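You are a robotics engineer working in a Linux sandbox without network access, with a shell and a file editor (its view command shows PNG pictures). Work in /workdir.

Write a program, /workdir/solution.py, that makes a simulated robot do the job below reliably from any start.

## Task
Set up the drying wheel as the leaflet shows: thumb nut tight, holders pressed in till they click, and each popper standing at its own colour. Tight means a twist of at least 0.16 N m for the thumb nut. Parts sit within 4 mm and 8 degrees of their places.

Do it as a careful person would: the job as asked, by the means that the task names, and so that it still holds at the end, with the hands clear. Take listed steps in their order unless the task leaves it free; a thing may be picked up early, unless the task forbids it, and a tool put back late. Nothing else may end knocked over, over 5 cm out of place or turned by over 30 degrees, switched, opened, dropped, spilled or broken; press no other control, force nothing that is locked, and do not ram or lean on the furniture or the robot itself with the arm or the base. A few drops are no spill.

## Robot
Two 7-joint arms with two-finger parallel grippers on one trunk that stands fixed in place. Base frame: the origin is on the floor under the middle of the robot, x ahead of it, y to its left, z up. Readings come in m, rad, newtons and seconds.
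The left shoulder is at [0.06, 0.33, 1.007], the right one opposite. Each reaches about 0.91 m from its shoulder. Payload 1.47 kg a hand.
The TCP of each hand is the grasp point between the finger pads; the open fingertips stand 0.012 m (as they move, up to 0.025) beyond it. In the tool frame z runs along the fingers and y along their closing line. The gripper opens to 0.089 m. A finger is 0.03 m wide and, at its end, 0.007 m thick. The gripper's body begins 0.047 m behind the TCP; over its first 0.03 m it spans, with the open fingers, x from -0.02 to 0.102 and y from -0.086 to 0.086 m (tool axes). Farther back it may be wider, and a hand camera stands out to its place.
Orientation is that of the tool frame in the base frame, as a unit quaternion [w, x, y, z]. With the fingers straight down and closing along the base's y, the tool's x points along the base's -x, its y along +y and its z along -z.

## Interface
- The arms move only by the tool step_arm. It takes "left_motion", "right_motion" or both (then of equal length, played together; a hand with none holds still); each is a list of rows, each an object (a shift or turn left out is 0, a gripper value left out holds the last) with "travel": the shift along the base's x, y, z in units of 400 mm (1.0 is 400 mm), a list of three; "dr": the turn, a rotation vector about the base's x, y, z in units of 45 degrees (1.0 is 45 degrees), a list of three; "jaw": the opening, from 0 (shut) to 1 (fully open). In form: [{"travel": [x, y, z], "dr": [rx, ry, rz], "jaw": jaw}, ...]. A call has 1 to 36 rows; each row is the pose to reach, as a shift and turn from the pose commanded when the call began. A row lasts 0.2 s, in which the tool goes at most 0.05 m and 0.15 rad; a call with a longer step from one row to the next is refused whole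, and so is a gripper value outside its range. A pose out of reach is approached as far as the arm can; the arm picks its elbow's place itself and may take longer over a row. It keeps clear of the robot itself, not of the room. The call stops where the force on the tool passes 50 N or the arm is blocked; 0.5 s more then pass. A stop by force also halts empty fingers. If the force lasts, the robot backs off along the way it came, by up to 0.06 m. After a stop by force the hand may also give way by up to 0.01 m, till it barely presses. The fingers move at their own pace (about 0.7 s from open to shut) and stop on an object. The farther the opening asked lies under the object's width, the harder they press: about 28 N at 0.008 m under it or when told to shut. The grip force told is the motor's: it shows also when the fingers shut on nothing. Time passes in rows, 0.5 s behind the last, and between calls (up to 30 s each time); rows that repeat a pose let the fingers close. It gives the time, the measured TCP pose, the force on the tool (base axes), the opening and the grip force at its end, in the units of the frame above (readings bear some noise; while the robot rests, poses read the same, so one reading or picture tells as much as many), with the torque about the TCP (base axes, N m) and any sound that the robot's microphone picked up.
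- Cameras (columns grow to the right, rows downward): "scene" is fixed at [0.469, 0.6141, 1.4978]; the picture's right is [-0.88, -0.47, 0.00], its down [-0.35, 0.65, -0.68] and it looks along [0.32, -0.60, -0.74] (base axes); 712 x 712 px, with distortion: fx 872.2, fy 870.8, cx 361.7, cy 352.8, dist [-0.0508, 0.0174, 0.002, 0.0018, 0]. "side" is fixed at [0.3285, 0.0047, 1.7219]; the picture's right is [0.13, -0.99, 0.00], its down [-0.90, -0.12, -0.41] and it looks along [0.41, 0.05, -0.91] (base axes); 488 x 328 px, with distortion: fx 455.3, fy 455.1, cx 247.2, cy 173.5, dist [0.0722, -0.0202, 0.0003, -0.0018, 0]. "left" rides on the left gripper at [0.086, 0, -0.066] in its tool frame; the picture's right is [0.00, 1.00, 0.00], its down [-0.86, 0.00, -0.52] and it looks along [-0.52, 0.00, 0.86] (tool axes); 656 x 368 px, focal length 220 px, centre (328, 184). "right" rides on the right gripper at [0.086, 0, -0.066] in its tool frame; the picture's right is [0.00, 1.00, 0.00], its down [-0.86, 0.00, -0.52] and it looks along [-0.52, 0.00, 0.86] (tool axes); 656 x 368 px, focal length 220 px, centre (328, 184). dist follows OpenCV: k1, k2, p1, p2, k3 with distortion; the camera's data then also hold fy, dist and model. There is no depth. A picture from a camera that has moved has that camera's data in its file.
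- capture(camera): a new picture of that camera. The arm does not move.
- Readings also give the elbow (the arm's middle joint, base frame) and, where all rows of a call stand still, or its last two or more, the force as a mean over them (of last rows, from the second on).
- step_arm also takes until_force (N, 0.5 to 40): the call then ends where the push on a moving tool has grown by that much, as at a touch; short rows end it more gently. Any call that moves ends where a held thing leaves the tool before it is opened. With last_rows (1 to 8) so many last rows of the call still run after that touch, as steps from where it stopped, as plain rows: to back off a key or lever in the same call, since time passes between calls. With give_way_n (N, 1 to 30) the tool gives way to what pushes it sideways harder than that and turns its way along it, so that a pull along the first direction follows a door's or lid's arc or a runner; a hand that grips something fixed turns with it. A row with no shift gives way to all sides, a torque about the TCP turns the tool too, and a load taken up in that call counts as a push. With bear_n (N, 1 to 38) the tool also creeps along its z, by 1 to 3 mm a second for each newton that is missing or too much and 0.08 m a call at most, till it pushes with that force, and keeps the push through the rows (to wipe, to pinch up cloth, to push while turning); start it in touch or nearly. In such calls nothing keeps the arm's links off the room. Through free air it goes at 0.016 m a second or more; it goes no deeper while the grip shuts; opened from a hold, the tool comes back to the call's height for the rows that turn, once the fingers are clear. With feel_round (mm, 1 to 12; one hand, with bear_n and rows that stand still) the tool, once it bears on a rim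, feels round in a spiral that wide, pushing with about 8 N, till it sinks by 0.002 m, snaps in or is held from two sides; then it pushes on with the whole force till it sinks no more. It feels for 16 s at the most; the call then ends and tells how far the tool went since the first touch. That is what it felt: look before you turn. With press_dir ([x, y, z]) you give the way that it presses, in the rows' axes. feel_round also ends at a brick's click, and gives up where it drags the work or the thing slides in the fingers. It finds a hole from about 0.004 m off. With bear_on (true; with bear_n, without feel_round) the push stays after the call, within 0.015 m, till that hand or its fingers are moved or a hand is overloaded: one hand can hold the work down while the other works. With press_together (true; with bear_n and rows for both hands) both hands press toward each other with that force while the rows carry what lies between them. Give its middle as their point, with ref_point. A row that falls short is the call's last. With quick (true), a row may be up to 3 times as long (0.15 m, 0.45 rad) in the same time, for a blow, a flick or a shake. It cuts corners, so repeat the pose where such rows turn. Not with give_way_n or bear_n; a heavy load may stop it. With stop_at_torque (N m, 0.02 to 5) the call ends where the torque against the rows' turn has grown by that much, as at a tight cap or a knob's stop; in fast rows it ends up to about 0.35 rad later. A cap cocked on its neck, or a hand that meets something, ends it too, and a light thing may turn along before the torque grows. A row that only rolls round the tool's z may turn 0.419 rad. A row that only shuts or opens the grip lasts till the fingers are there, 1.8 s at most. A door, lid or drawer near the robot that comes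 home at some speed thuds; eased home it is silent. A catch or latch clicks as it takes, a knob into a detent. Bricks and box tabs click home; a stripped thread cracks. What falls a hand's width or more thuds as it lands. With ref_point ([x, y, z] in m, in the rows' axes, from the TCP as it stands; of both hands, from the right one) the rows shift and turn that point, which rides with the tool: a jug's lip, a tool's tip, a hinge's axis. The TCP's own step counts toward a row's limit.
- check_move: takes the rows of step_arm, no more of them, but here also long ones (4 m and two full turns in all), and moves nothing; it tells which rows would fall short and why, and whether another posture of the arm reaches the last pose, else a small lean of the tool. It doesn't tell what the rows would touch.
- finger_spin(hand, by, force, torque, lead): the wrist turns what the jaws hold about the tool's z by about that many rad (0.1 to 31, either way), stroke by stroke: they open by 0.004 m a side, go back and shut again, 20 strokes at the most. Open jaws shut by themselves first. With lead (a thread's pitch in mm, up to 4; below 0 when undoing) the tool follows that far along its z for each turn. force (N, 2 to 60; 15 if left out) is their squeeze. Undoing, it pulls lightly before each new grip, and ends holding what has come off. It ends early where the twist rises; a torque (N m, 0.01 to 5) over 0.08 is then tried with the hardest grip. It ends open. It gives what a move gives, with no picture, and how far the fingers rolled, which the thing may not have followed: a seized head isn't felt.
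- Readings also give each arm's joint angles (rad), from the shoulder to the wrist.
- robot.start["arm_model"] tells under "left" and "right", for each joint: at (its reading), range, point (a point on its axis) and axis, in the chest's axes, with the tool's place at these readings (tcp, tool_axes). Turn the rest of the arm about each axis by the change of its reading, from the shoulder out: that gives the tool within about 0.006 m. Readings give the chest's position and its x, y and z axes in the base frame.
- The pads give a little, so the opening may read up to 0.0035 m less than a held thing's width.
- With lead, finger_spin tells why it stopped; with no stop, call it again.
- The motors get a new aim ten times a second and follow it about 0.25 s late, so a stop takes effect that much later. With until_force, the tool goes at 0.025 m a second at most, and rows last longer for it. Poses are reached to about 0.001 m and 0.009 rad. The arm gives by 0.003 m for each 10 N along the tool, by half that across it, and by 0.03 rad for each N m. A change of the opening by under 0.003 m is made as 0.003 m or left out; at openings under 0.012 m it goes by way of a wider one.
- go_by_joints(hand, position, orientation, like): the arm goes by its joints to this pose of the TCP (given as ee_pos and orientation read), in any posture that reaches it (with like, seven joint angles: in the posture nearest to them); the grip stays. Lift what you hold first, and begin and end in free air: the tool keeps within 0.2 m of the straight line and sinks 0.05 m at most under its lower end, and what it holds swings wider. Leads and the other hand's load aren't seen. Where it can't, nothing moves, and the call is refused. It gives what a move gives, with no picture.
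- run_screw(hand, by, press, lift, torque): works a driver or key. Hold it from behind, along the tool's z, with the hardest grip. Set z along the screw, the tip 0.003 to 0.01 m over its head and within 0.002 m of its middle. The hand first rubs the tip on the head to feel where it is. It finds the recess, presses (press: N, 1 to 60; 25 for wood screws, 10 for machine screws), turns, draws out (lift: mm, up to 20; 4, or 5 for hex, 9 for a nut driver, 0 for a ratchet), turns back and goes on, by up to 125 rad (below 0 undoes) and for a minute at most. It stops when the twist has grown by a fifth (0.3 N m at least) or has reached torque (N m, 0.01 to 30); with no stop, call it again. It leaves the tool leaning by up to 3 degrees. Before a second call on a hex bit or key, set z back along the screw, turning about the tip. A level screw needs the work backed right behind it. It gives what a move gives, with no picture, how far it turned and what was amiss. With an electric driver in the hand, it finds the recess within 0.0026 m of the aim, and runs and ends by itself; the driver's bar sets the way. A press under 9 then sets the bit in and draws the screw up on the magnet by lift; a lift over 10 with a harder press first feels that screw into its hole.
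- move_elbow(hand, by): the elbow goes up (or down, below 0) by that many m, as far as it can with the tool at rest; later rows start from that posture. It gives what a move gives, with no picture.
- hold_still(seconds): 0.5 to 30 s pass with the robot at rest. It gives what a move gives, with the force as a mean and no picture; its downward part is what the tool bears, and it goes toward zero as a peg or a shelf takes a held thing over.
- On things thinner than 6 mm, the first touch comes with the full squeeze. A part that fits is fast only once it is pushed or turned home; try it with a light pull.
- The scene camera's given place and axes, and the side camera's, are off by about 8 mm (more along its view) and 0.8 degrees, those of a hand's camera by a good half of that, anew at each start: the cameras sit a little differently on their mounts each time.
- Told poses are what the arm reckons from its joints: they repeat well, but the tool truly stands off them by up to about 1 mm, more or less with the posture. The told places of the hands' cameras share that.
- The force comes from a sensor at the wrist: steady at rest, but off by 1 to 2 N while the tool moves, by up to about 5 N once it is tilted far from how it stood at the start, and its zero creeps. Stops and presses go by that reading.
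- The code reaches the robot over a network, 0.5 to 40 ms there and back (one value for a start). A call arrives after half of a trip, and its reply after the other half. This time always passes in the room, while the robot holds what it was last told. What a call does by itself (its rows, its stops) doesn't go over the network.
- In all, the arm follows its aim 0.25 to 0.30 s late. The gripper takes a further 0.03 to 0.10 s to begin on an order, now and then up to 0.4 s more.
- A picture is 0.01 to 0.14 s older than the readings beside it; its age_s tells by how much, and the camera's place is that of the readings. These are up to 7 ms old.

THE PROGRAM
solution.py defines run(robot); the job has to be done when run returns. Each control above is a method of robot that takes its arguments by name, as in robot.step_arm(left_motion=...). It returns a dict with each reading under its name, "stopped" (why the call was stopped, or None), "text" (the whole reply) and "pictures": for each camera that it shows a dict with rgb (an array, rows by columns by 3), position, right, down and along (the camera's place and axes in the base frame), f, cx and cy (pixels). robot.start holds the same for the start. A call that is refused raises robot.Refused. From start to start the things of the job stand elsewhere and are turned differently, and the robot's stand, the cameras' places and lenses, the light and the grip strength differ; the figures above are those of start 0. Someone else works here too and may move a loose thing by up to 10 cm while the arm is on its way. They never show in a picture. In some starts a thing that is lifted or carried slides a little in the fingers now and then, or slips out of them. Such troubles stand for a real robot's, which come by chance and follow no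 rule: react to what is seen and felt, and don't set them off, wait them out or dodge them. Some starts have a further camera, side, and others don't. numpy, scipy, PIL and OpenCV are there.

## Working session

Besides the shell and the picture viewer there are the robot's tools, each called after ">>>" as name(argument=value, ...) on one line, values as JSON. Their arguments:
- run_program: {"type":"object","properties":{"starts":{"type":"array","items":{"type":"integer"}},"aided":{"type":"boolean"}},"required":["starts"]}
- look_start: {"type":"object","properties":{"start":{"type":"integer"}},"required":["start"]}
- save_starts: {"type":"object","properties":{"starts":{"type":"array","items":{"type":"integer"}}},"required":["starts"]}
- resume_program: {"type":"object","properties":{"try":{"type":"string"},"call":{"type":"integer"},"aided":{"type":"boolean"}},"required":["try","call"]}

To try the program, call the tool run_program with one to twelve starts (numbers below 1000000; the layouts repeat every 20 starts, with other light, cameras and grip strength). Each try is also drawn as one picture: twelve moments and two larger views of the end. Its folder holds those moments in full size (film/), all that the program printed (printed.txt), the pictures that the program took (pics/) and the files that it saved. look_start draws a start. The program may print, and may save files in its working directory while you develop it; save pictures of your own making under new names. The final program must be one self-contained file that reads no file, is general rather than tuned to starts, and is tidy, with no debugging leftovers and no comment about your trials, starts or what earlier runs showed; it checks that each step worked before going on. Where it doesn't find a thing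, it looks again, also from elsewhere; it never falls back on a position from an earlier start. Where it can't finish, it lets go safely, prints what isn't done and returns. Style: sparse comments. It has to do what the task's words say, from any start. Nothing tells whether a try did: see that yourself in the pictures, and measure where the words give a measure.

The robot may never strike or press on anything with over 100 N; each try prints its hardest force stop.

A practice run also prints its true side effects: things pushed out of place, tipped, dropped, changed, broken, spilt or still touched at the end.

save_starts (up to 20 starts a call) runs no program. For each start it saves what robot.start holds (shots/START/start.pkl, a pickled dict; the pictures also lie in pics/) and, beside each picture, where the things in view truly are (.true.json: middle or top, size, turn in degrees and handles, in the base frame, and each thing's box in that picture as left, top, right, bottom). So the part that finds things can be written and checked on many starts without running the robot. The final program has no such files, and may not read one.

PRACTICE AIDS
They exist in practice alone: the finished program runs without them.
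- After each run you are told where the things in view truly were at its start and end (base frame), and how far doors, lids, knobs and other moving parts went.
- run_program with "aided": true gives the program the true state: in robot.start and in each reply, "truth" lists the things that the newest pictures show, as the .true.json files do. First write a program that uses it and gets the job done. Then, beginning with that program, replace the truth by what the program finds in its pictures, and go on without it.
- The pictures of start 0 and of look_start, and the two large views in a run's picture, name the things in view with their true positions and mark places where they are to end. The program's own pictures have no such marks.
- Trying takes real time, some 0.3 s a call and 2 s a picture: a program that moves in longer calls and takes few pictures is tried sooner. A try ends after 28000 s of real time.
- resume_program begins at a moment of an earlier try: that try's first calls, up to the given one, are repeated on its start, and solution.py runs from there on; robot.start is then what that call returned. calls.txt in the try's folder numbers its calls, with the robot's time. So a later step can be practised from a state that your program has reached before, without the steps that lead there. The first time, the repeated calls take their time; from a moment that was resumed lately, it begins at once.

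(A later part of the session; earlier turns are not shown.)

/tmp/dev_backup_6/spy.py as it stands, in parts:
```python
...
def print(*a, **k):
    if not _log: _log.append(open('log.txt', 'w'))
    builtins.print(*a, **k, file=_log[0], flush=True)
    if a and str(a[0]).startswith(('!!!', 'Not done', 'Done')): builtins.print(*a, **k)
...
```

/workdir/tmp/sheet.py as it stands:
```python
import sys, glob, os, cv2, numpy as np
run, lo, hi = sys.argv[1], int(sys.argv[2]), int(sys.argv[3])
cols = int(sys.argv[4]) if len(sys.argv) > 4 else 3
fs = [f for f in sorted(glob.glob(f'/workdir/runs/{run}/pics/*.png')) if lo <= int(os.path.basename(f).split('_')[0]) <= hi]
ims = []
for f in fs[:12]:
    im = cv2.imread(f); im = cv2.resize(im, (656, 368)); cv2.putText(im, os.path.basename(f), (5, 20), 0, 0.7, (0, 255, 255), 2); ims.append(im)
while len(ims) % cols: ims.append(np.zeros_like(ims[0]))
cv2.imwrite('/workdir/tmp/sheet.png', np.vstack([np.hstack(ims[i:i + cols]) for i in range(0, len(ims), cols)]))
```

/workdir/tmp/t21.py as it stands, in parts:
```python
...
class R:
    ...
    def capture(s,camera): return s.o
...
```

View /workdir/tmp/sheet.png

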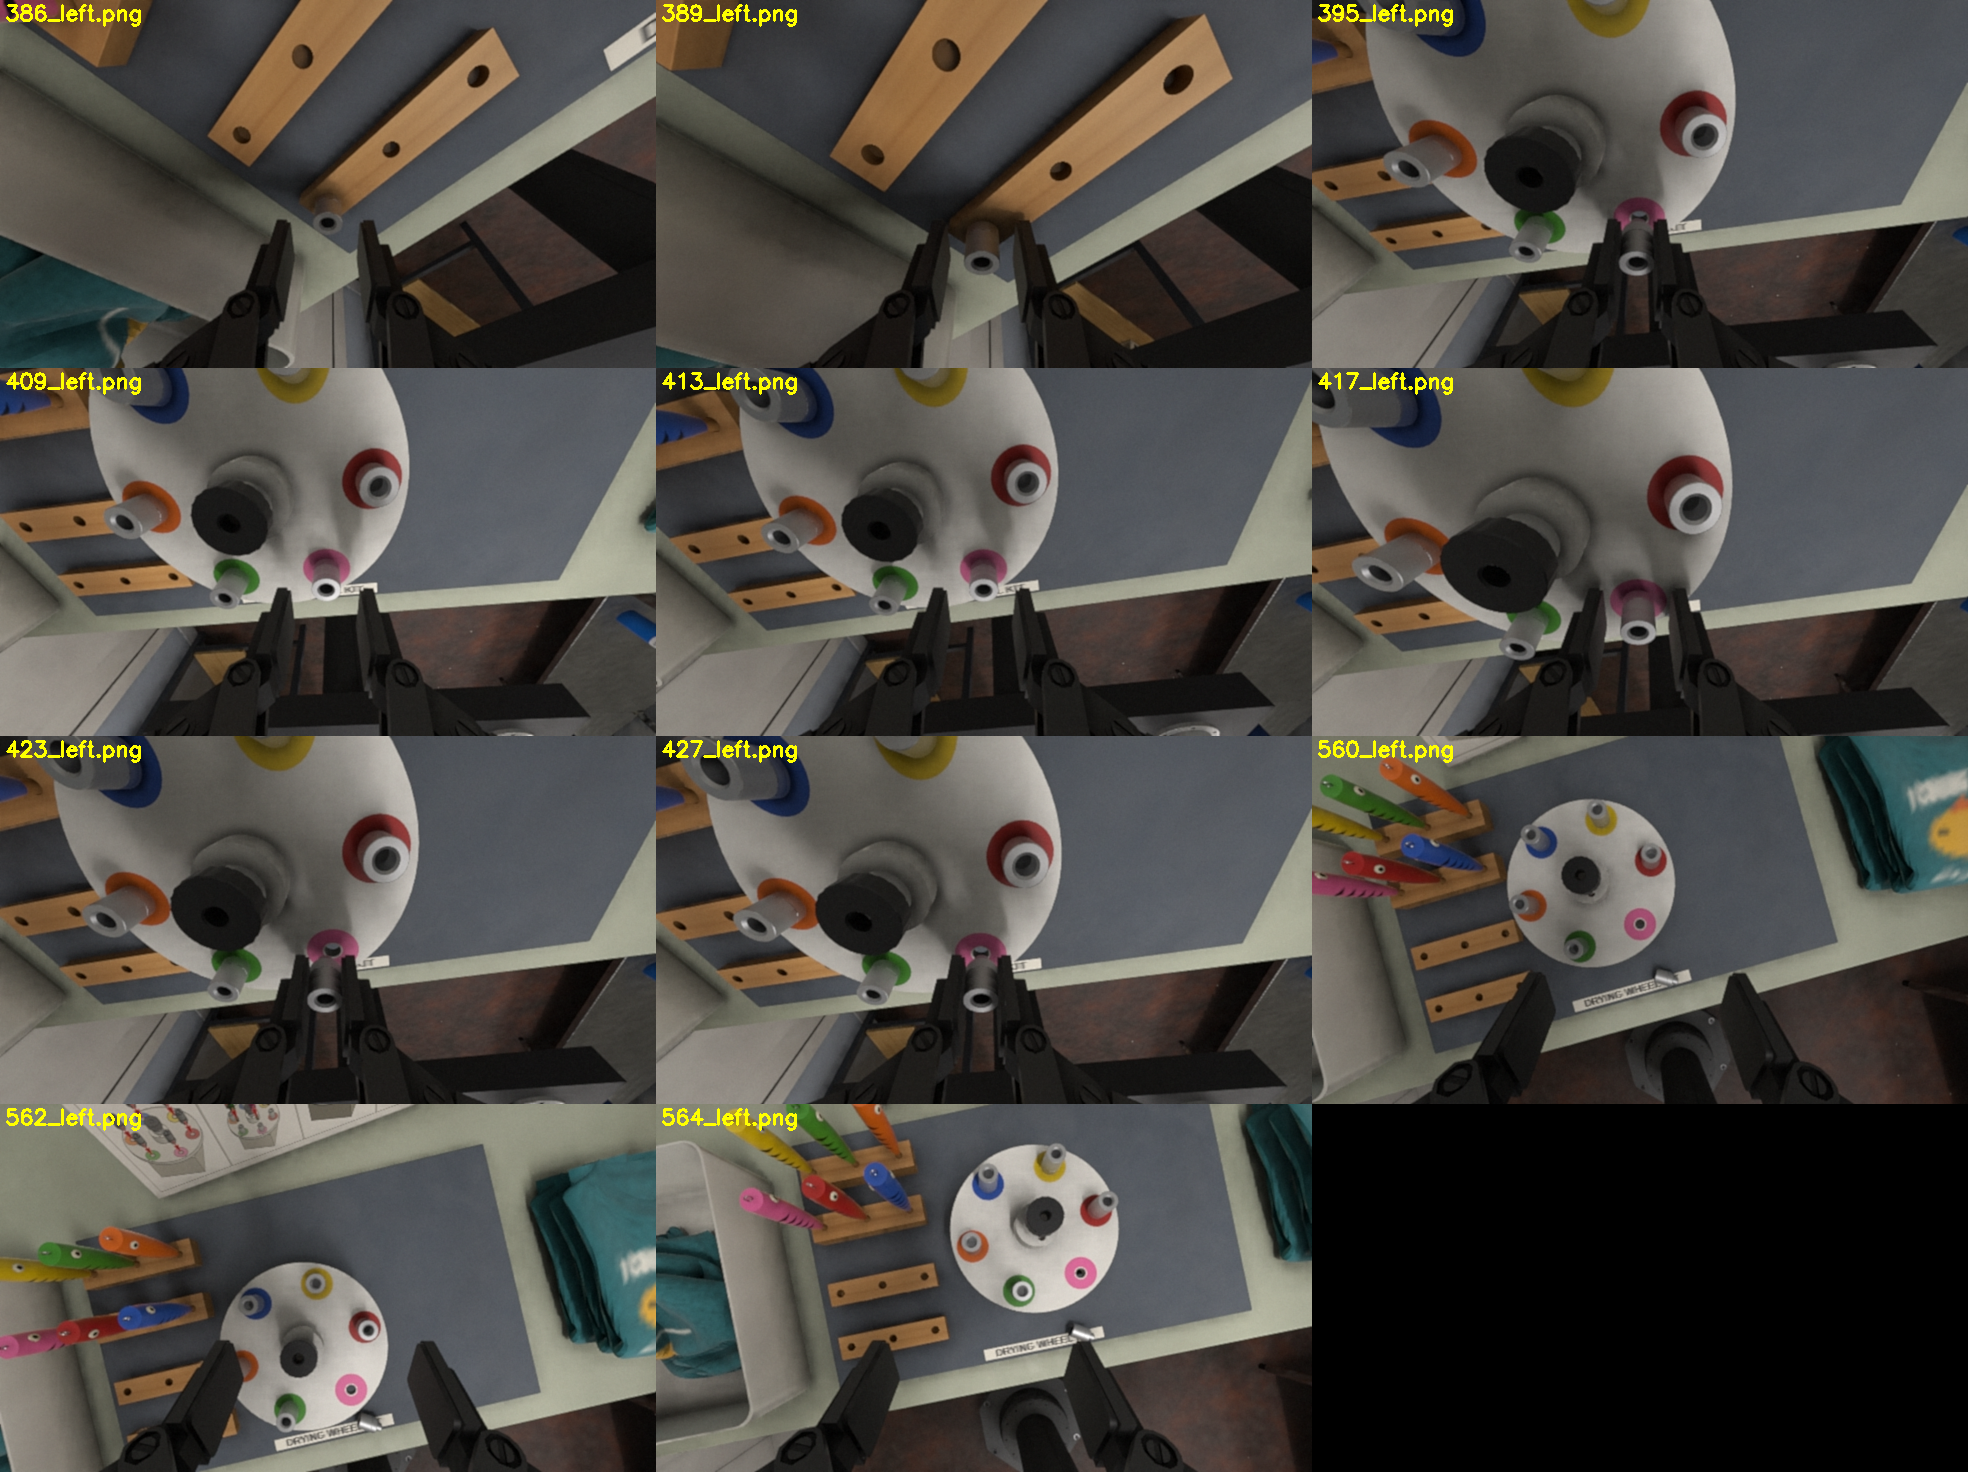

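```bash
cd /workdir && cat > tmp/t62.py <<'E'
import pickle, numpy as np, sys
from scipy.spatial.transform import Rotation as Rot
run, lo, hi = sys.argv[1], int(sys.argv[2]), int(sys.argv[3])
f=open(f'/workdir/runs/{run}/spy.pkl','rb'); n=-1; h='left'
while True:
    try: name,kw,o=pickle.load(f)
    except EOFError: break
    n+=1
    if 'left_motion' in kw: h='left'
    if 'right_motion' in kw: h='right'
    if lo<=n<=hi:
        tr=[(t['name'][-3:], *np.round(np.array(t['centre'])*1000).astype(int).tolist(), int(t['yaw']), t['tilt']) for t in o.get('truth') or [] if 'wheel' in t['name'] or ('holder' in t['name'] and np.linalg.norm(np.array(t['centre'])-o.get(h+'_ee_pos',0))<0.05)]
        if name=='capture': print(n,'capture',tr); continue
        w,x,y,z=o[h+'_orientation']; e=(Rot.from_quat([x,y,z,w])*Rot.from_quat([1,0,0,0])).as_euler('ZYX',degrees=True).round(1)
        rows=kw.get(h+'_motion',[{}])
        print(n, h[0], np.round(np.array(rows[-1].get('travel',[0,0,0]))*400,1), '|', np.round(np.array(o[h+'_ee_pos'])*1000,1), e, o[h+'_contact_force'], o[h+'_moment'], o[h+'_finger_gap'], [l[:40] for l in o['text'].split('\n') if l.startswith('heard')], (o['stopped'] or '')[:30], tr)
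E
python3 tmp/t62.py 040_start33 376 392; python3 tmp/t62.py 040_start33 330 346; grep -n "wheel True\|wheel False\|=== " runs/040_start33/log.txt | head -60 | cut -c1-130
```

```text
376 l [  33.7 -278.8    0.9] | [618.4  -7.  902.7] [-11.4   0.3   0.4] [-0.2, -0.5, -0.2] [0.06, -0.04, 0.0] 0.018 []  [('eel', 675, 25, 823, -90, 0), ('der', 619, -8, 883, -54, 0)]
377 l [ -0.   -0.3 -42.9] | [618.4  -7.1 859.9] [-11.4   0.3   0.4] [0.2, -0.6, -0.3] [0.07, 0.03, 0.0] 0.018 []  [('eel', 675, 25, 823, -90, 0), ('der', 619, -8, 840, -54, 0)]
378 capture [('eel', 675, 25, 823, -90, 0)]
379 l [ 0.1  0.  -0.4] | [618.2  -6.7 859.7] [-10.8  -0.9   0.1] [-0.1, -0.5, -0.4] [0.08, -0.03, 0.0] 0.018 []  [('eel', 675, 25, 823, -90, 0), ('der', 619, -8, 840, -54, 1)]
380 l [ 0.3 -0.4 -0.2] | [618.8  -7.9 859.6] [-11.4  -0.6   0.5] [-0.1, -0.6, -0.8] [0.09, -0.03, 0.0] 0.018 []  [('eel', 675, 25, 823, -90, 0), ('der', 620, -9, 840, -54, 1)]
381 l [  0.    0.  -17.1] | [618.8  -8.  853.2] [-11.4  -0.5   0.5] [-0.3, 0.0, 0.7] [0.05, -0.02, -0.01] 0.018 [] stopped in row 7 (left hand):  [('eel', 675, 25, 823, -84, 0), ('der', 620, -9, 834, -55, 0)]
382 l [-0.3  0.1 -3.5] | [618.7  -8.1 852.7] [-11.4  -0.7   0.4] [-0.8, -0.4, 3.8] [0.03, -0.05, 0.0] 0.018 []  [('eel', 675, 25, 823, -84, 1), ('der', 620, -9, 833, -55, 0)]
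383 l [-0.3  0.1 -3.5] | [618.8  -8.3 852.6] [-11.4  -0.7   0.6] [-2.3, 0.5, 7.7] [0.07, 0.02, 0.01] 0.018 []  [('eel', 675, 25, 823, -84, 1), ('der', 620, -9, 833, -55, 1)]
384 l [-0.7  0.4 -3.5] | [618.9  -8.4 852.5] [-11.4  -0.6   0.6] [-2.1, 1.2, 12.2] [0.07, 0.03, 0.01] 0.018 []  [('eel', 675, 25, 823, -84, 1), ('der', 620, -9, 833, -55, 1)]
385 l [-0.7  0.6 -3.5] | [618.9  -8.4 852.4] [-11.4  -0.9   0.5] [-2.8, 0.9, 15.8] [0.09, 0.03, 0.01] 0.018 []  [('eel', 675, 25, 823, -84, 1), ('der', 620, -9, 833, -55, 1)]
386 l [-0.8  0.5 -3.5] | [619.2  -8.6 852.2] [-11.4  -0.5   0.5] [-2.9, 1.4, 19.9] [0.1, 0.02, 0.01] 0.018 []  [('eel', 675, 25, 823, -84, 1), ('der', 620, -9, 833, -55, 1)]
387 l [-1.   0.7 -3.5] | [619.6  -8.7 851.7] [-11.4  -0.7   0.4] [-3.6, 1.1, 23.4] [0.11, 0.01, 0.02] 0.018 []  [('eel', 675, 25, 823, -83, 1), ('der', 620, -9, 833, -55, 1)]
388 l [ 4.5 -3.1 21.8] | [619.4  -8.8 853.2] [-11.4  -0.5   0.7] [0.1, -0.2, -0.4] [0.02, 0.01, -0.01] 0.018 []  [('eel', 675, 25, 823, -84, 0), ('der', 620, -9, 834, -55, 1)]
389 l [0 0 0] | [619.3  -8.6 854.2] [-11.4  -0.5   0.7] [0.3, -0.1, -0.5] [0.0, 0.03, -0.01] 0.036 []  [('eel', 675, 25, 823, -84, 0), ('der', 620, -9, 834, -54, 0)]
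390 l [ 0.  0. 30.] | [619.6  -8.5 883.8] [-11.4  -0.6   0.8] [-0.5, -0.5, -0.4] [0.07, -0.08, -0.01] 0.036 []  [('eel', 675, 25, 823, -84, 0), ('der', 620, -9, 834, -54, 0)]
391 capture [('eel', 675, 25, 823, -84, 0)]
392 capture [('eel', 675, 25, 823, -84, 0)]
330 capture [('eel', 674, 25, 823, -90, 0)]
331 l [-0.1  0.7  0.6] | [618.3  58.  860.1] [-25.7   0.    0.1] [0.3, -0.6, 0.0] [0.08, 0.04, -0.01] 0.018 []  [('eel', 674, 25, 823, -90, 0), ('der', 619, 57, 840, 160, 0)]
332 l [ 0.  -0.1  0.3] | [618.4  57.9 861.3] [-25.5   0.4   0.4] [0.0, -0.5, -0.4] [0.06, 0.0, 0.01] 0.018 []  [('eel', 674, 25, 823, -90, 0), ('der', 619, 57, 841, 160, 0)]
333 l [  0.    0.  -17.9] | [618.5  57.8 853.1] [-25.7   0.3   0.4] [0.9, -1.3, 0.9] [0.1, 0.02, 0.0] 0.018 [] stopped in row 8 (left hand):  [('eel', 675, 24, 823, -90, 0), ('der', 619, 57, 833, 161, 1)]
334 l [-0.2  0.1 -3.5] | [618.5  57.7 852.3] [-25.7   0.2   0.3] [0.0, -1.2, 4.3] [0.1, 0.02, 0.0] 0.018 []  [('eel', 675, 24, 823, -90, 1), ('der', 619, 57, 832, 161, 1)]
335 l [-0.4  0.2 -3.5] | [618.7  57.4 851.5] [-25.7   0.6   0.6] [-0.9, 0.1, 7.5] [0.11, 0.02, 0.01] 0.018 []  [('eel', 675, 24, 823, -90, 1), ('der', 619, 57, 831, 161, 2)]
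336 l [-0.7  0.6 -3.5] | [618.6  57.4 851. ] [-25.7   0.5   0.5] [-1.8, 0.1, 11.1] [0.09, 0.04, 0.0] 0.018 []  [('eel', 675, 25, 823, -90, 1), ('der', 619, 57, 831, 161, 1)]
337 l [-0.8  0.6 -3.5] | [618.5  57.8 850.3] [-25.7   0.1   0.6] [-0.8, 0.0, 14.6] [0.07, 0.0, 0.01] 0.018 []  [('eel', 675, 25, 823, -90, 1), ('der', 619, 57, 831, 161, 1)]
338 l [-0.6  0.4 -3.5] | [618.8  57.8 849.1] [-25.7   0.2   0.1] [-2.0, 0.7, 17.1] [0.08, 0.03, 0.0] 0.018 []  [('eel', 675, 25, 823, -90, 1), ('der', 619, 57, 829, 161, 1)]
339 l [-1.   0.5 -3.5] | [618.8  57.7 848.8] [-25.7   0.3   0.4] [-2.0, 0.4, 20.7] [0.11, -0.01, 0.0] 0.018 []  [('eel', 675, 25, 823, -90, 2), ('der', 619, 57, 829, 161, 1)]
340 l [-1.   0.5 -3.5] | [618.5  57.6 848.2] [-25.7   0.1   0.4] [-2.2, -0.1, 24.0] [0.14, 0.04, 0.0] 0.018 []  [('eel', 675, 25, 823, -90, 2), ('der', 619, 57, 828, 161, 2)]
341 l [ 4.8 -3.  21.9] | [617.9  57.9 849.6] [-25.5   0.5   0.5] [-0.5, 0.0, -0.6] [0.1, 0.01, 0.02] 0.018 []  [('eel', 674, 25, 823, -90, 0), ('der', 619, 57, 830, 161, 2)]
342 l [0 0 0] | [617.9  57.9 850.7] [-25.5   0.5   0.5] [-0.3, -0.3, -0.3] [0.04, -0.05, 0.01] 0.036 []  [('eel', 674, 25, 823, -90, 0), ('der', 619, 57, 830, 161, 2)]
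343 l [ 0.  0. 30.] | [618.2  57.3 880.9] [-25.7   0.4   0.5] [-0.1, -0.4, -0.4] [0.06, -0.02, 0.0] 0.036 []  [('eel', 674, 25, 823, -90, 0)]
344 capture [('eel', 674, 25, 823, -90, 0)]
345 l [ 8.8 -3.8 -2.2] | [626.9  53.9 878.5] [-25.5 -11.2   0.1] [0.3, -0.6, -0.4] [0.07, 0.03, 0.02] 0.006 []  [('eel', 674, 25, 823, -90, 0), ('der', 619, 57, 830, 161, 2)]
346 l [ 0.1 -0.4  0.2] | [627.1  53.5 878.7] [-25.5 -11.6  -0.3] [0.3, -0.4, -0.4] [0.04, 0.03, 0.02] 0.006 []  [('eel', 674, 25, 823, -90, 0), ('der', 619, 57, 830, 161, 2)]
1:=== survey call 0
7:=== mount_wheel call 34
9:  #43 follow wheel True met 1.00 [755.9, -156.0, 755.7] d [-0.1, 0.2, 0.3] yaw 120.0 tilt 0.0
10:  #47 follow wheel True met 1.00 [755.7, -156.0, 755.8] d [-0.2, -0.0, 0.2] yaw 120.0 tilt 0.0
14:  #59 follow wheel True met 1.00 [676.7, 24.5, 817.5] d [-0.4, 0.0, 0.0] yaw 179.7 tilt 0.1
16:=== mount_collar call 59
22:  #86 follow wheel True met 0.99 [676.4, 26.4, 818.2] d [-0.3, -0.0, 0.1] yaw 179.7 tilt 0.1
27:=== start_nut call 92
32:  #105 follow wheel True met 1.00 [676.5, 26.4, 818.4] d [0.2, -0.0, 0.2] yaw 179.8 tilt 0.1
37:=== tighten_nut call 111
41:  #122 follow wheel True met 1.00 [674.7, 25.0, 818.4] d [-1.8, -1.4, -0.0] yaw 179.7 tilt 0.2
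44:=== seat_holder 3 call 122
49:  #136 follow wheel True met 1.00 [674.7, 24.6, 818.1] d [0.0, -0.3, -0.2] yaw 179.7 tilt 0.2
52:  #151 follow wheel True met 1.00 [674.5, 24.6, 818.2] d [-0.2, -0.1, 0.0] yaw 179.4 tilt 0.1
56:=== seat_holder 2 call 174
61:  #188 follow wheel True met 1.00 [674.5, 24.5, 818.5] d [-0.0, -0.0, 0.3] yaw -179.7 tilt 0.1
64:  #203 follow wheel True met 1.00 [674.0, 24.9, 818.3] d [-0.5, 0.4, -0.2] yaw -179.4 tilt 0.2
68:=== seat_holder 4 call 226
73:  #240 follow wheel True met 0.99 [674.1, 25.2, 818.2] d [0.1, 0.3, -0.1] yaw -179.7 tilt 0.1
76:  #254 follow wheel True met 1.00 [674.1, 24.9, 818.1] d [-0.0, -0.3, -0.1] yaw 179.3 tilt 0.1
80:=== seat_holder 1 call 275
85:  #289 follow wheel True met 1.00 [673.8, 25.1, 818.5] d [-0.2, 0.1, 0.4] yaw 179.0 tilt 0.0
89:  #303 follow wheel True met 1.00 [673.9, 25.4, 818.5] d [0.0, 0.3, -0.0] yaw -180.0 tilt 0.1
92:=== seat_holder 5 call 316
97:  #330 follow wheel True met 1.00 [674.2, 25.6, 818.3] d [0.3, 0.2, -0.2] yaw -179.8 tilt 0.1
100:  #344 follow wheel True met 1.00 [674.4, 25.3, 818.4] d [0.3, -0.3, 0.1] yaw -180.0 tilt 0.1
104:=== seat_holder 0 call 364
109:  #378 follow wheel True met 1.00 [674.7, 25.2, 818.5] d [0.3, -0.1, 0.1] yaw -179.9 tilt 0.3
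112:  #391 follow wheel False met 0.13 [674.7, 25.2, 818.5] d [0.0, 0.0, 0.0] yaw -179.9 tilt 0.3
116:=== seat_holder 0 call 392
121:  #405 follow wheel False met 0.17 [674.7, 25.2, 818.5] d [0.0, 0.0, 0.0] yaw -179.9 tilt 0.3
128:=== seat_holder 0 call 415
144:  #464 follow wheel False met 0.13 [674.7, 25.2, 818.5] d [0.0, 0.0, 0.0] yaw -179.9 tilt 0.3
151:=== seat_holder 0 call 474
156:  #488 follow wheel False met 0.15 [674.7, 25.2, 818.5] d [0.0, 0.0, 0.0] yaw -179.9 tilt 0.3
163:=== seat_holder 0 call 497
168:  #511 follow wheel False met 0.14 [674.7, 25.2, 818.5] d [0.0, 0.0, 0.0] yaw -179.9 tilt 0.3
175:=== seat_holder 0 call 521
180:  #535 follow wheel False met 0.14 [674.7, 25.2, 818.5] d [0.0, 0.0, 0.0] yaw -179.9 tilt 0.3
187:=== seat_holder 0 call 545
192:  #559 follow wheel False met 0.12 [674.7, 25.2, 818.5] d [0.0, 0.0, 0.0] yaw -179.9 tilt 0.3
199:=== seat_holder 0 call 569
204:  #583 follow wheel False met 0.12 [674.7, 25.2, 818.5] d [0.0, 0.0, 0.0] yaw -179.9 tilt 0.3
211:=== seat_holder 0 call 593
216:  #607 follow wheel False met 0.11 [674.7, 25.2, 818.5] d [0.0, 0.0, 0.0] yaw -179.9 tilt 0.3
223:=== seat_holder 0 call 617
228:  #631 follow wheel False met 0.14 [674.7, 25.2, 818.5] d [0.0, 0.0, 0.0] yaw -179.9 tilt 0.3
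```

```bash
cd /workdir && python3 tmp/sheet.py 039_start33 91 124; sed -n '74,125p' runs/039_start33/calls.txt | awk '{printf "%s:%s%s ", $1,$2,($4=="capture"?"C":"")}'; echo; tail -12 runs/039_start33/calls.txt | awk '{printf "%s:%s%s ", $1,$2,($4=="capture"?"C":"")}'
```

```text
74:112.8C 75:117.3 76:122.2 77:122.3C 78:123.8 79:125.8 80:125.8C 81:127.2 82:127.2C 83:128.8 84:128.8C 85:130.4 86:130.4C 87:132.0 88:132.0C 89:139.3 90:144.2 91:144.3C 92:145.7 93:148.4 94:148.5C 95:150.0 96:150.0C 97:151.8 98:151.8C 99:153.4 100:153.4C 101:155.1 102:155.1C 103:162.7 104:167.7 105:167.7C 106:169.1 107:172.2 108:172.3C 109:173.6 110:173.7C 111:175.4 112:175.4C 113:177.0 114:177.0C 115:178.6 116:178.7C 117:185.5 118:189.2 119:190.5 120:191.4 121:196.4 122:196.4C 123:198.0 124:200.7 125:200.8C 
456:764.3 457:764.4C 458:766.1 459:766.1C 460:767.7 461:767.8C 462:776.2 463:780.0 464:782.0 465:785.7 466:787.3 467:788.8 
```

View /workdir/tmp/sheet.png

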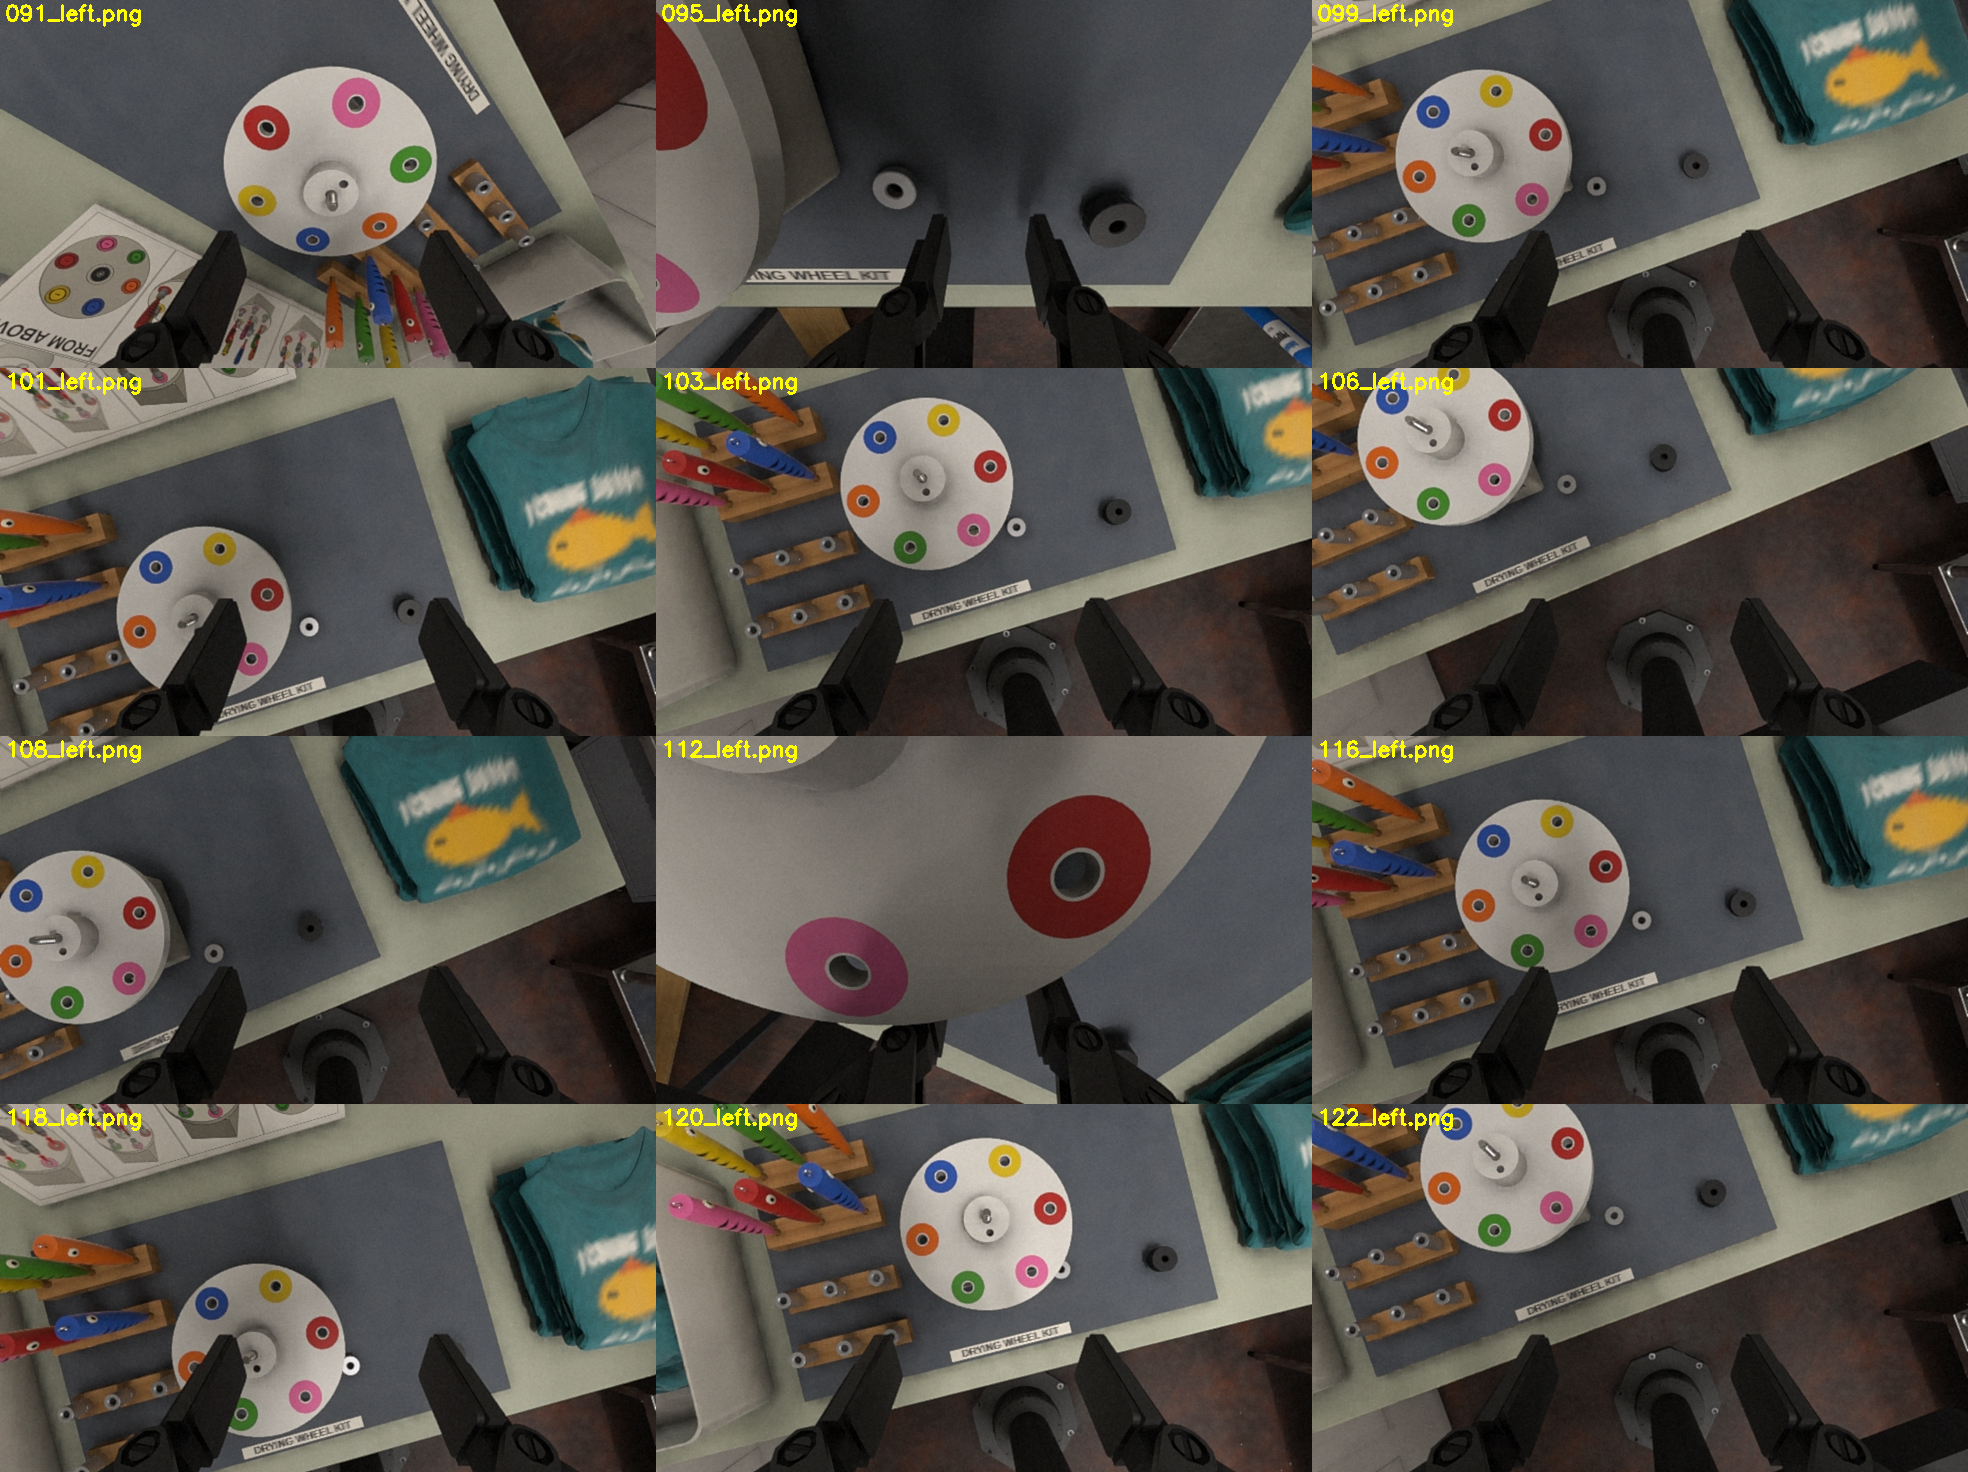

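```bash
cd /workdir && python3 tmp/sheet.py 039_start40 537 570; sed -n '490,536p' runs/039_start40/calls.txt | awk '{printf "%s:%s%s ", $1,$2,($4=="capture"?"C":"")}'; cp tmp/sheet.png tmp/sheet40.png;  python3 tmp/sheet.py 039_start43 157 214; cp tmp/sheet.png tmp/sheet43.png; echo; sed -n '130,186p;380,409p' runs/039_start43/calls.txt | awk '{printf "%s:%s%s ", $1,$2,($4=="capture"?"C":"")}'
```

```text
490:827.9 491:829.0 492:829.0C 493:830.0 494:832.2 495:836.1 496:836.1C 497:837.3 498:838.2 499:841.1 500:841.1C 501:842.3 502:843.6 503:845.4 504:847.7 505:852.0 506:853.1 507:855.4 508:862.7 509:863.7 510:865.3 511:866.4 512:867.3 513:868.6 514:868.6C 515:870.2 516:870.2C 517:871.9 518:871.9C 519:873.4 520:873.4C 521:874.4 522:876.0 523:876.1C 524:886.8 525:887.6 526:890.9 527:894.1 528:897.4 529:900.6 530:903.8 531:907.2 532:910.5 533:913.7 534:916.6 535:918.7 536:920.2 
130:347.3 131:347.3C 132:348.5 133:349.9 134:351.3 135:353.3 136:355.6 137:355.7C 138:357.0 139:358.0 140:360.1 141:361.2 142:362.4 143:363.6 144:364.8 145:365.9 146:367.1 147:368.3 148:370.7 149:371.8 150:373.0 151:373.0C 152:374.2 153:375.1 154:378.3 155:380.3 156:381.3 157:382.9 158:383.9 159:385.7 160:385.7C 161:386.7 162:388.3 163:388.3C 164:389.8 165:389.9C 166:391.6 167:391.6C 168:393.2 169:393.2C 170:394.8 171:394.9C 172:402.9 173:407.1 174:407.1C 175:408.3 176:409.3 177:411.7 178:411.7C 179:413.1 180:414.5 181:415.9 182:417.8 183:420.2 184:420.2C 185:421.5 186:422.6 380:684.5 381:685.7 382:687.7 383:688.8 384:689.8 385:689.8C 386:691.2 387:693.4 388:694.6 389:695.8 390:697.0 391:698.1 392:699.3 393:700.5 394:701.7 395:702.8 396:705.2 397:706.4 398:707.6 399:708.8 400:709.9 401:711.1 402:712.3 403:714.5 404:716.0 405:717.0 406:722.6 407:725.8 408:727.4 409:728.9 
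```

View /workdir/tmp/sheet40.png

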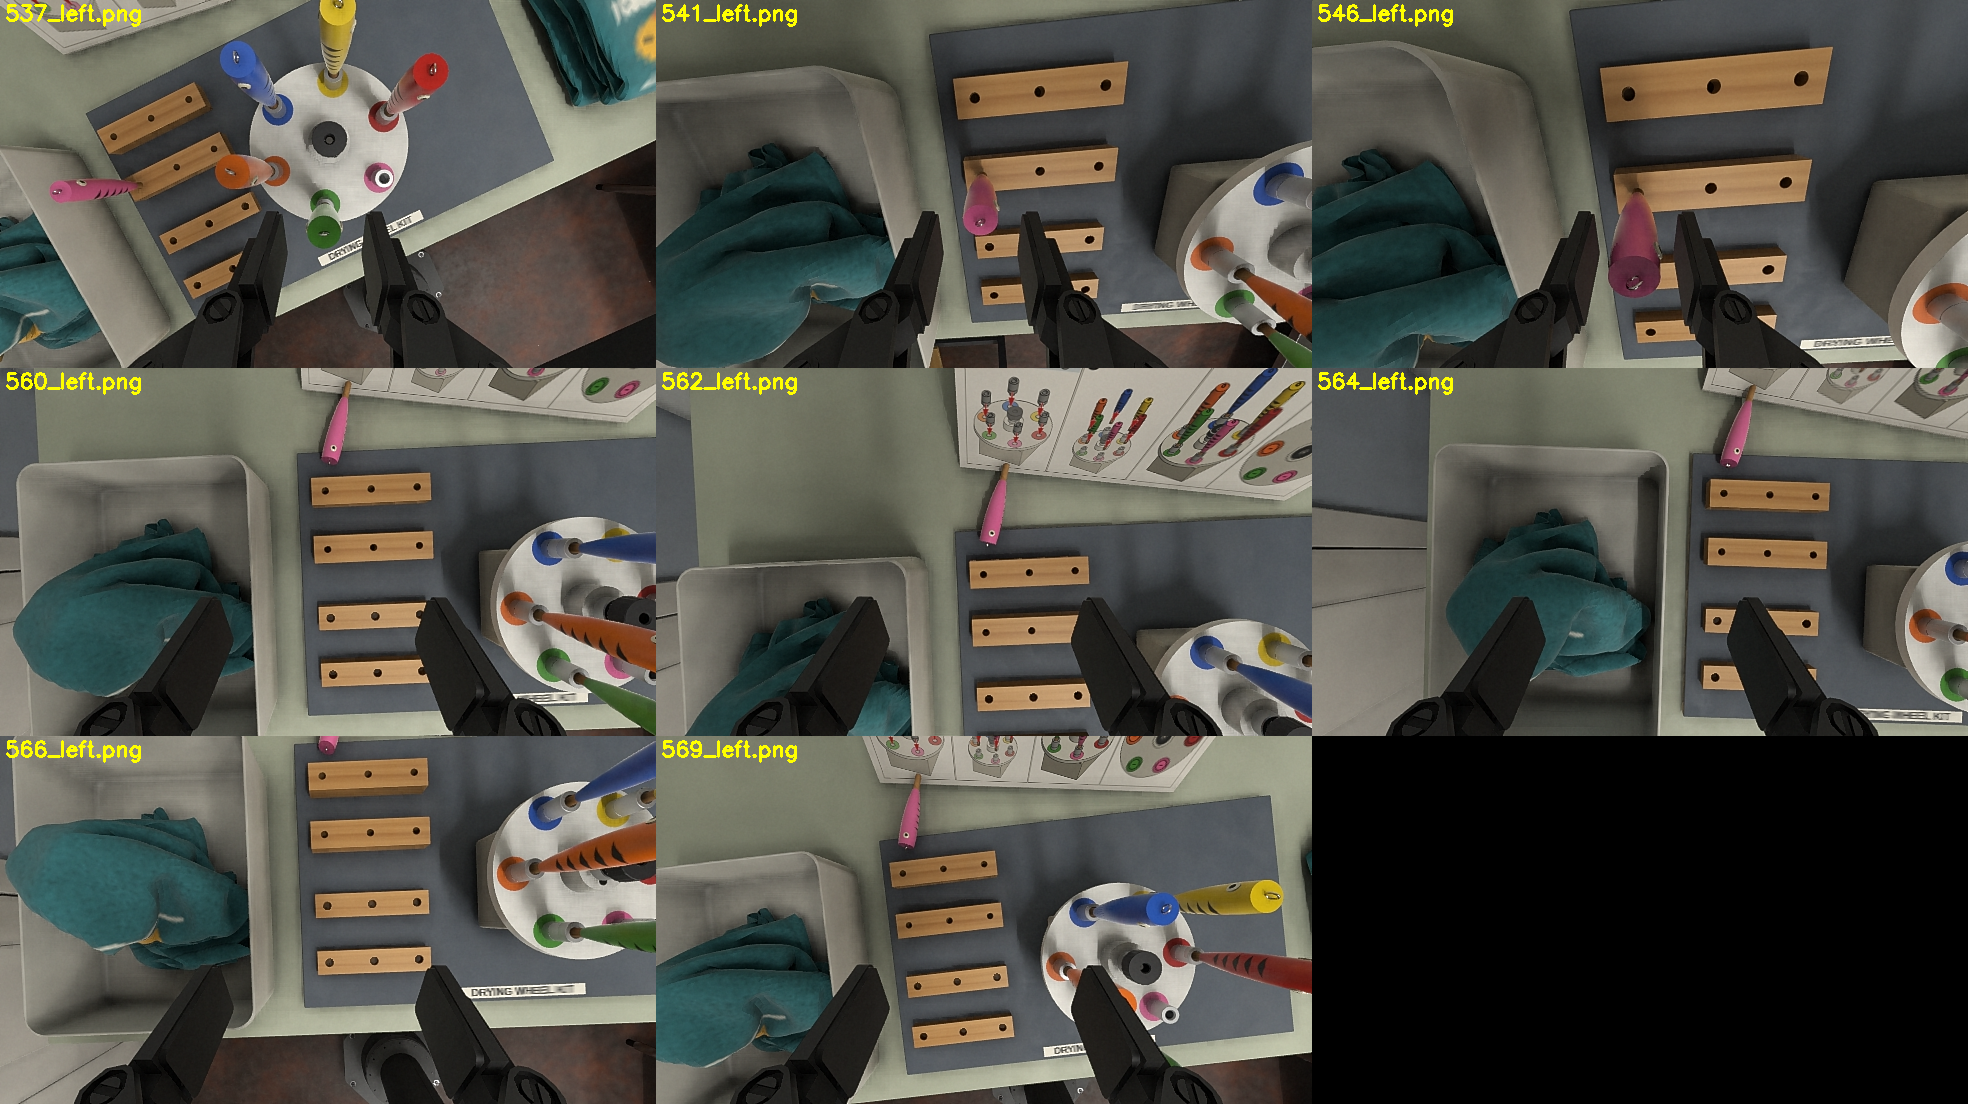

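View /workdir/tmp/sheet43.png

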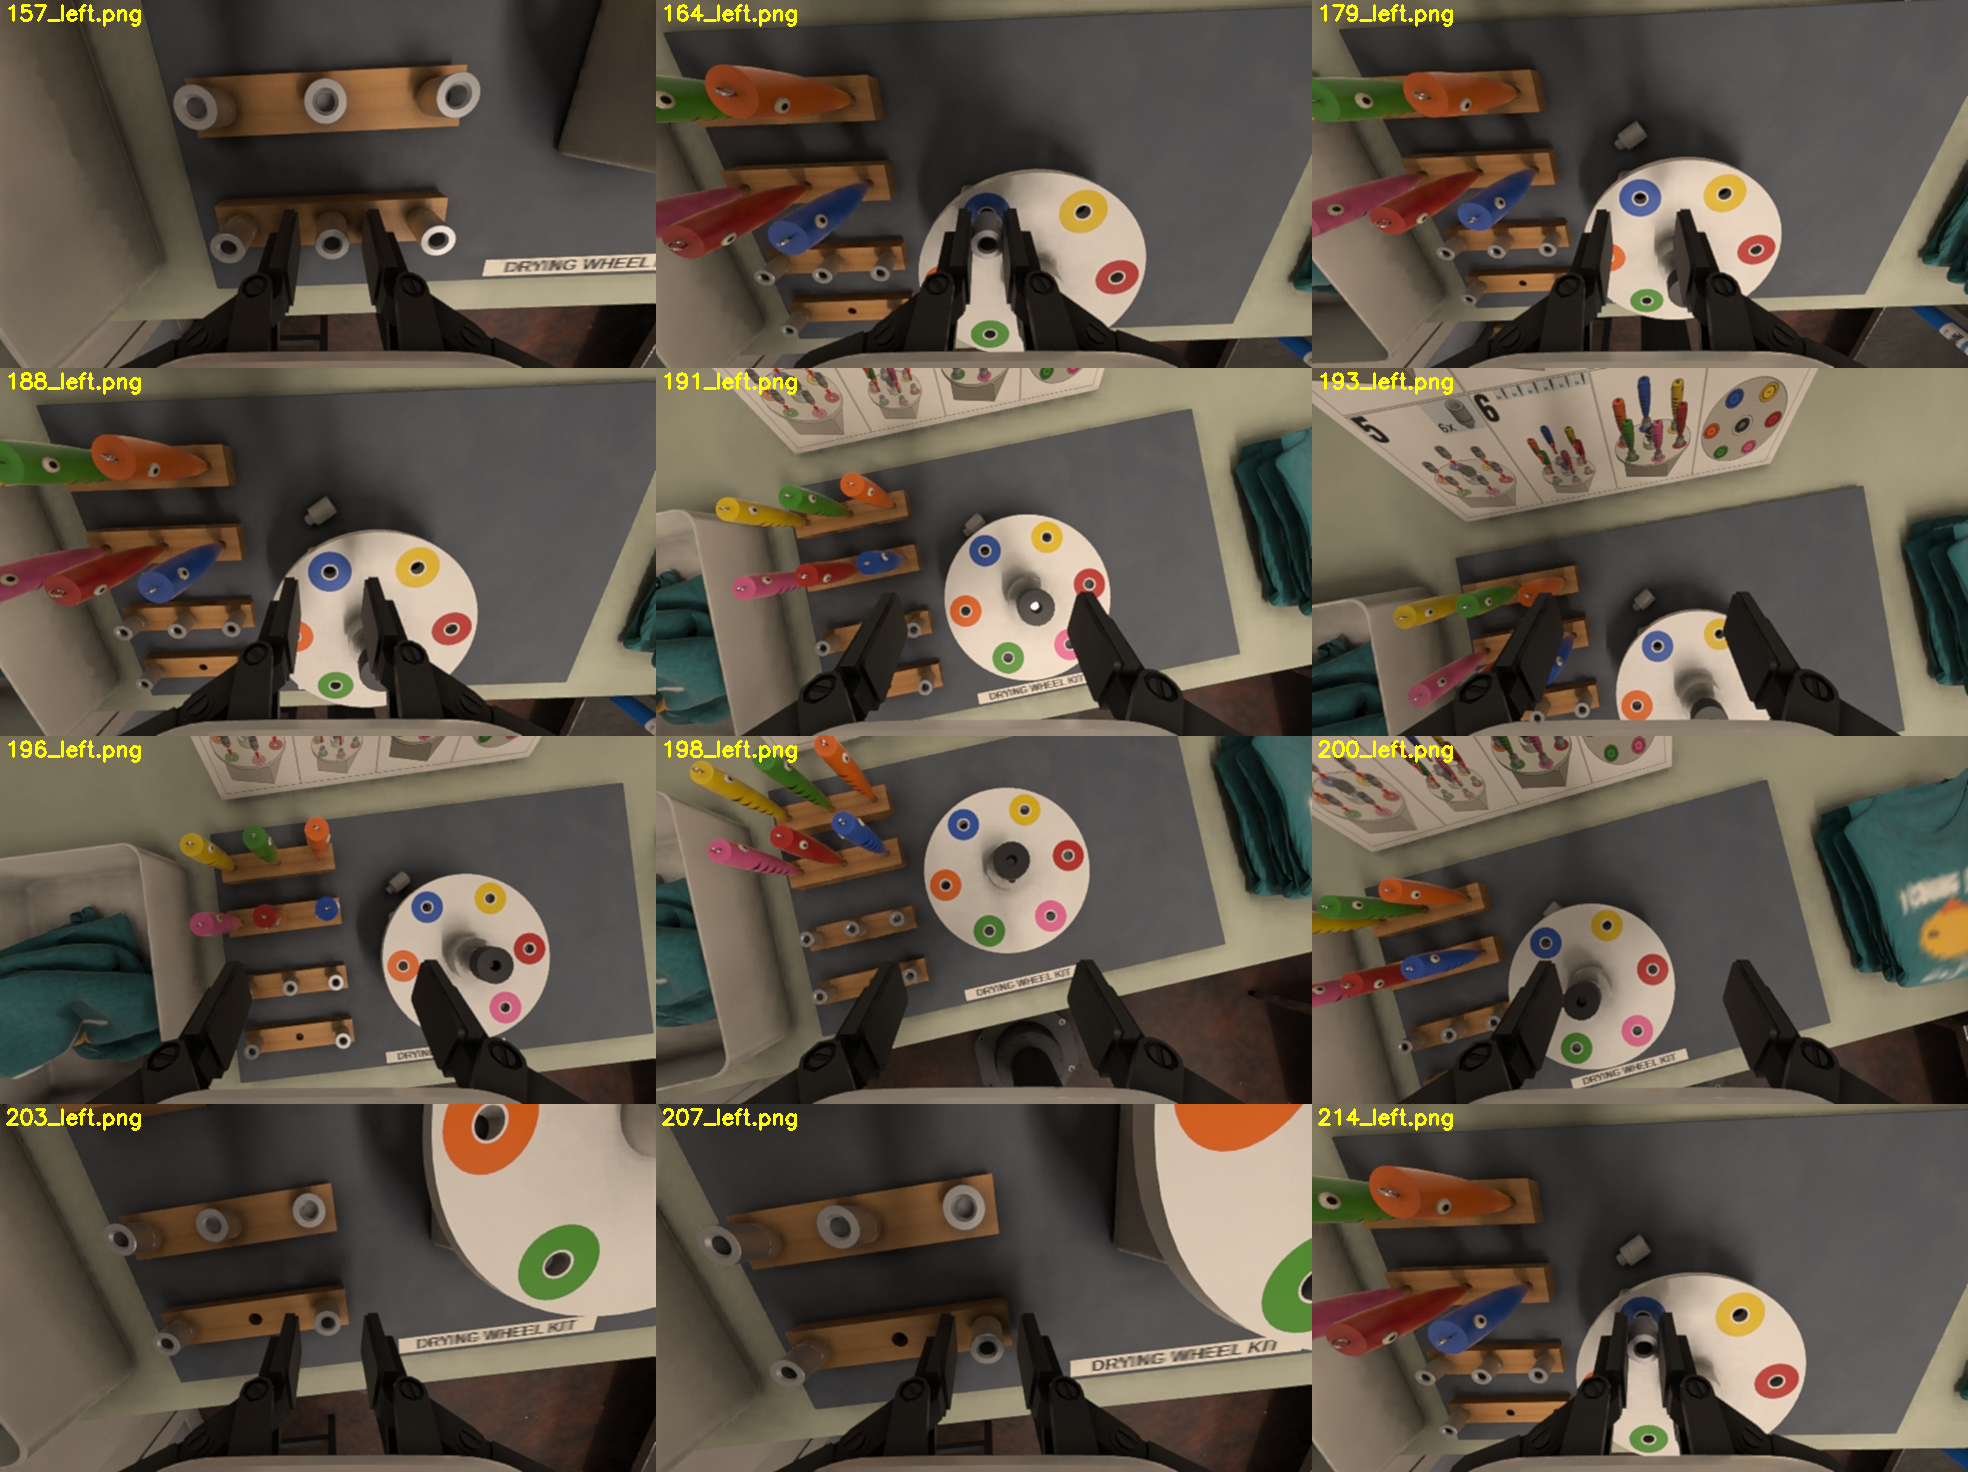

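```bash
cd /workdir && cat > tmp/probe.py <<'E'
import numpy as np
def run(robot):
    s = robot.start
    for h in ('left',):
        print(s['t'], s[h + '_ee_pos'], s[h + '_orientation'], s[h + '_contact_force'], s[h + '_moment'], s[h + '_finger_gap'], s['stopped'])
        o = robot.capture(camera=h)
        for t in (s.get('truth') or []) + o['truth']:
            if 'wheel' in t['name'] or np.linalg.norm(np.array(t['centre']) - s[h + '_ee_pos']) < 0.11 and t['name'] in ('popper', 'lure holder'):
                print('  ', t['name'], t['centre'], t['yaw'], t['tilt'])
E
cp tmp/probe.py solution.py
```

```text
(no output)
```

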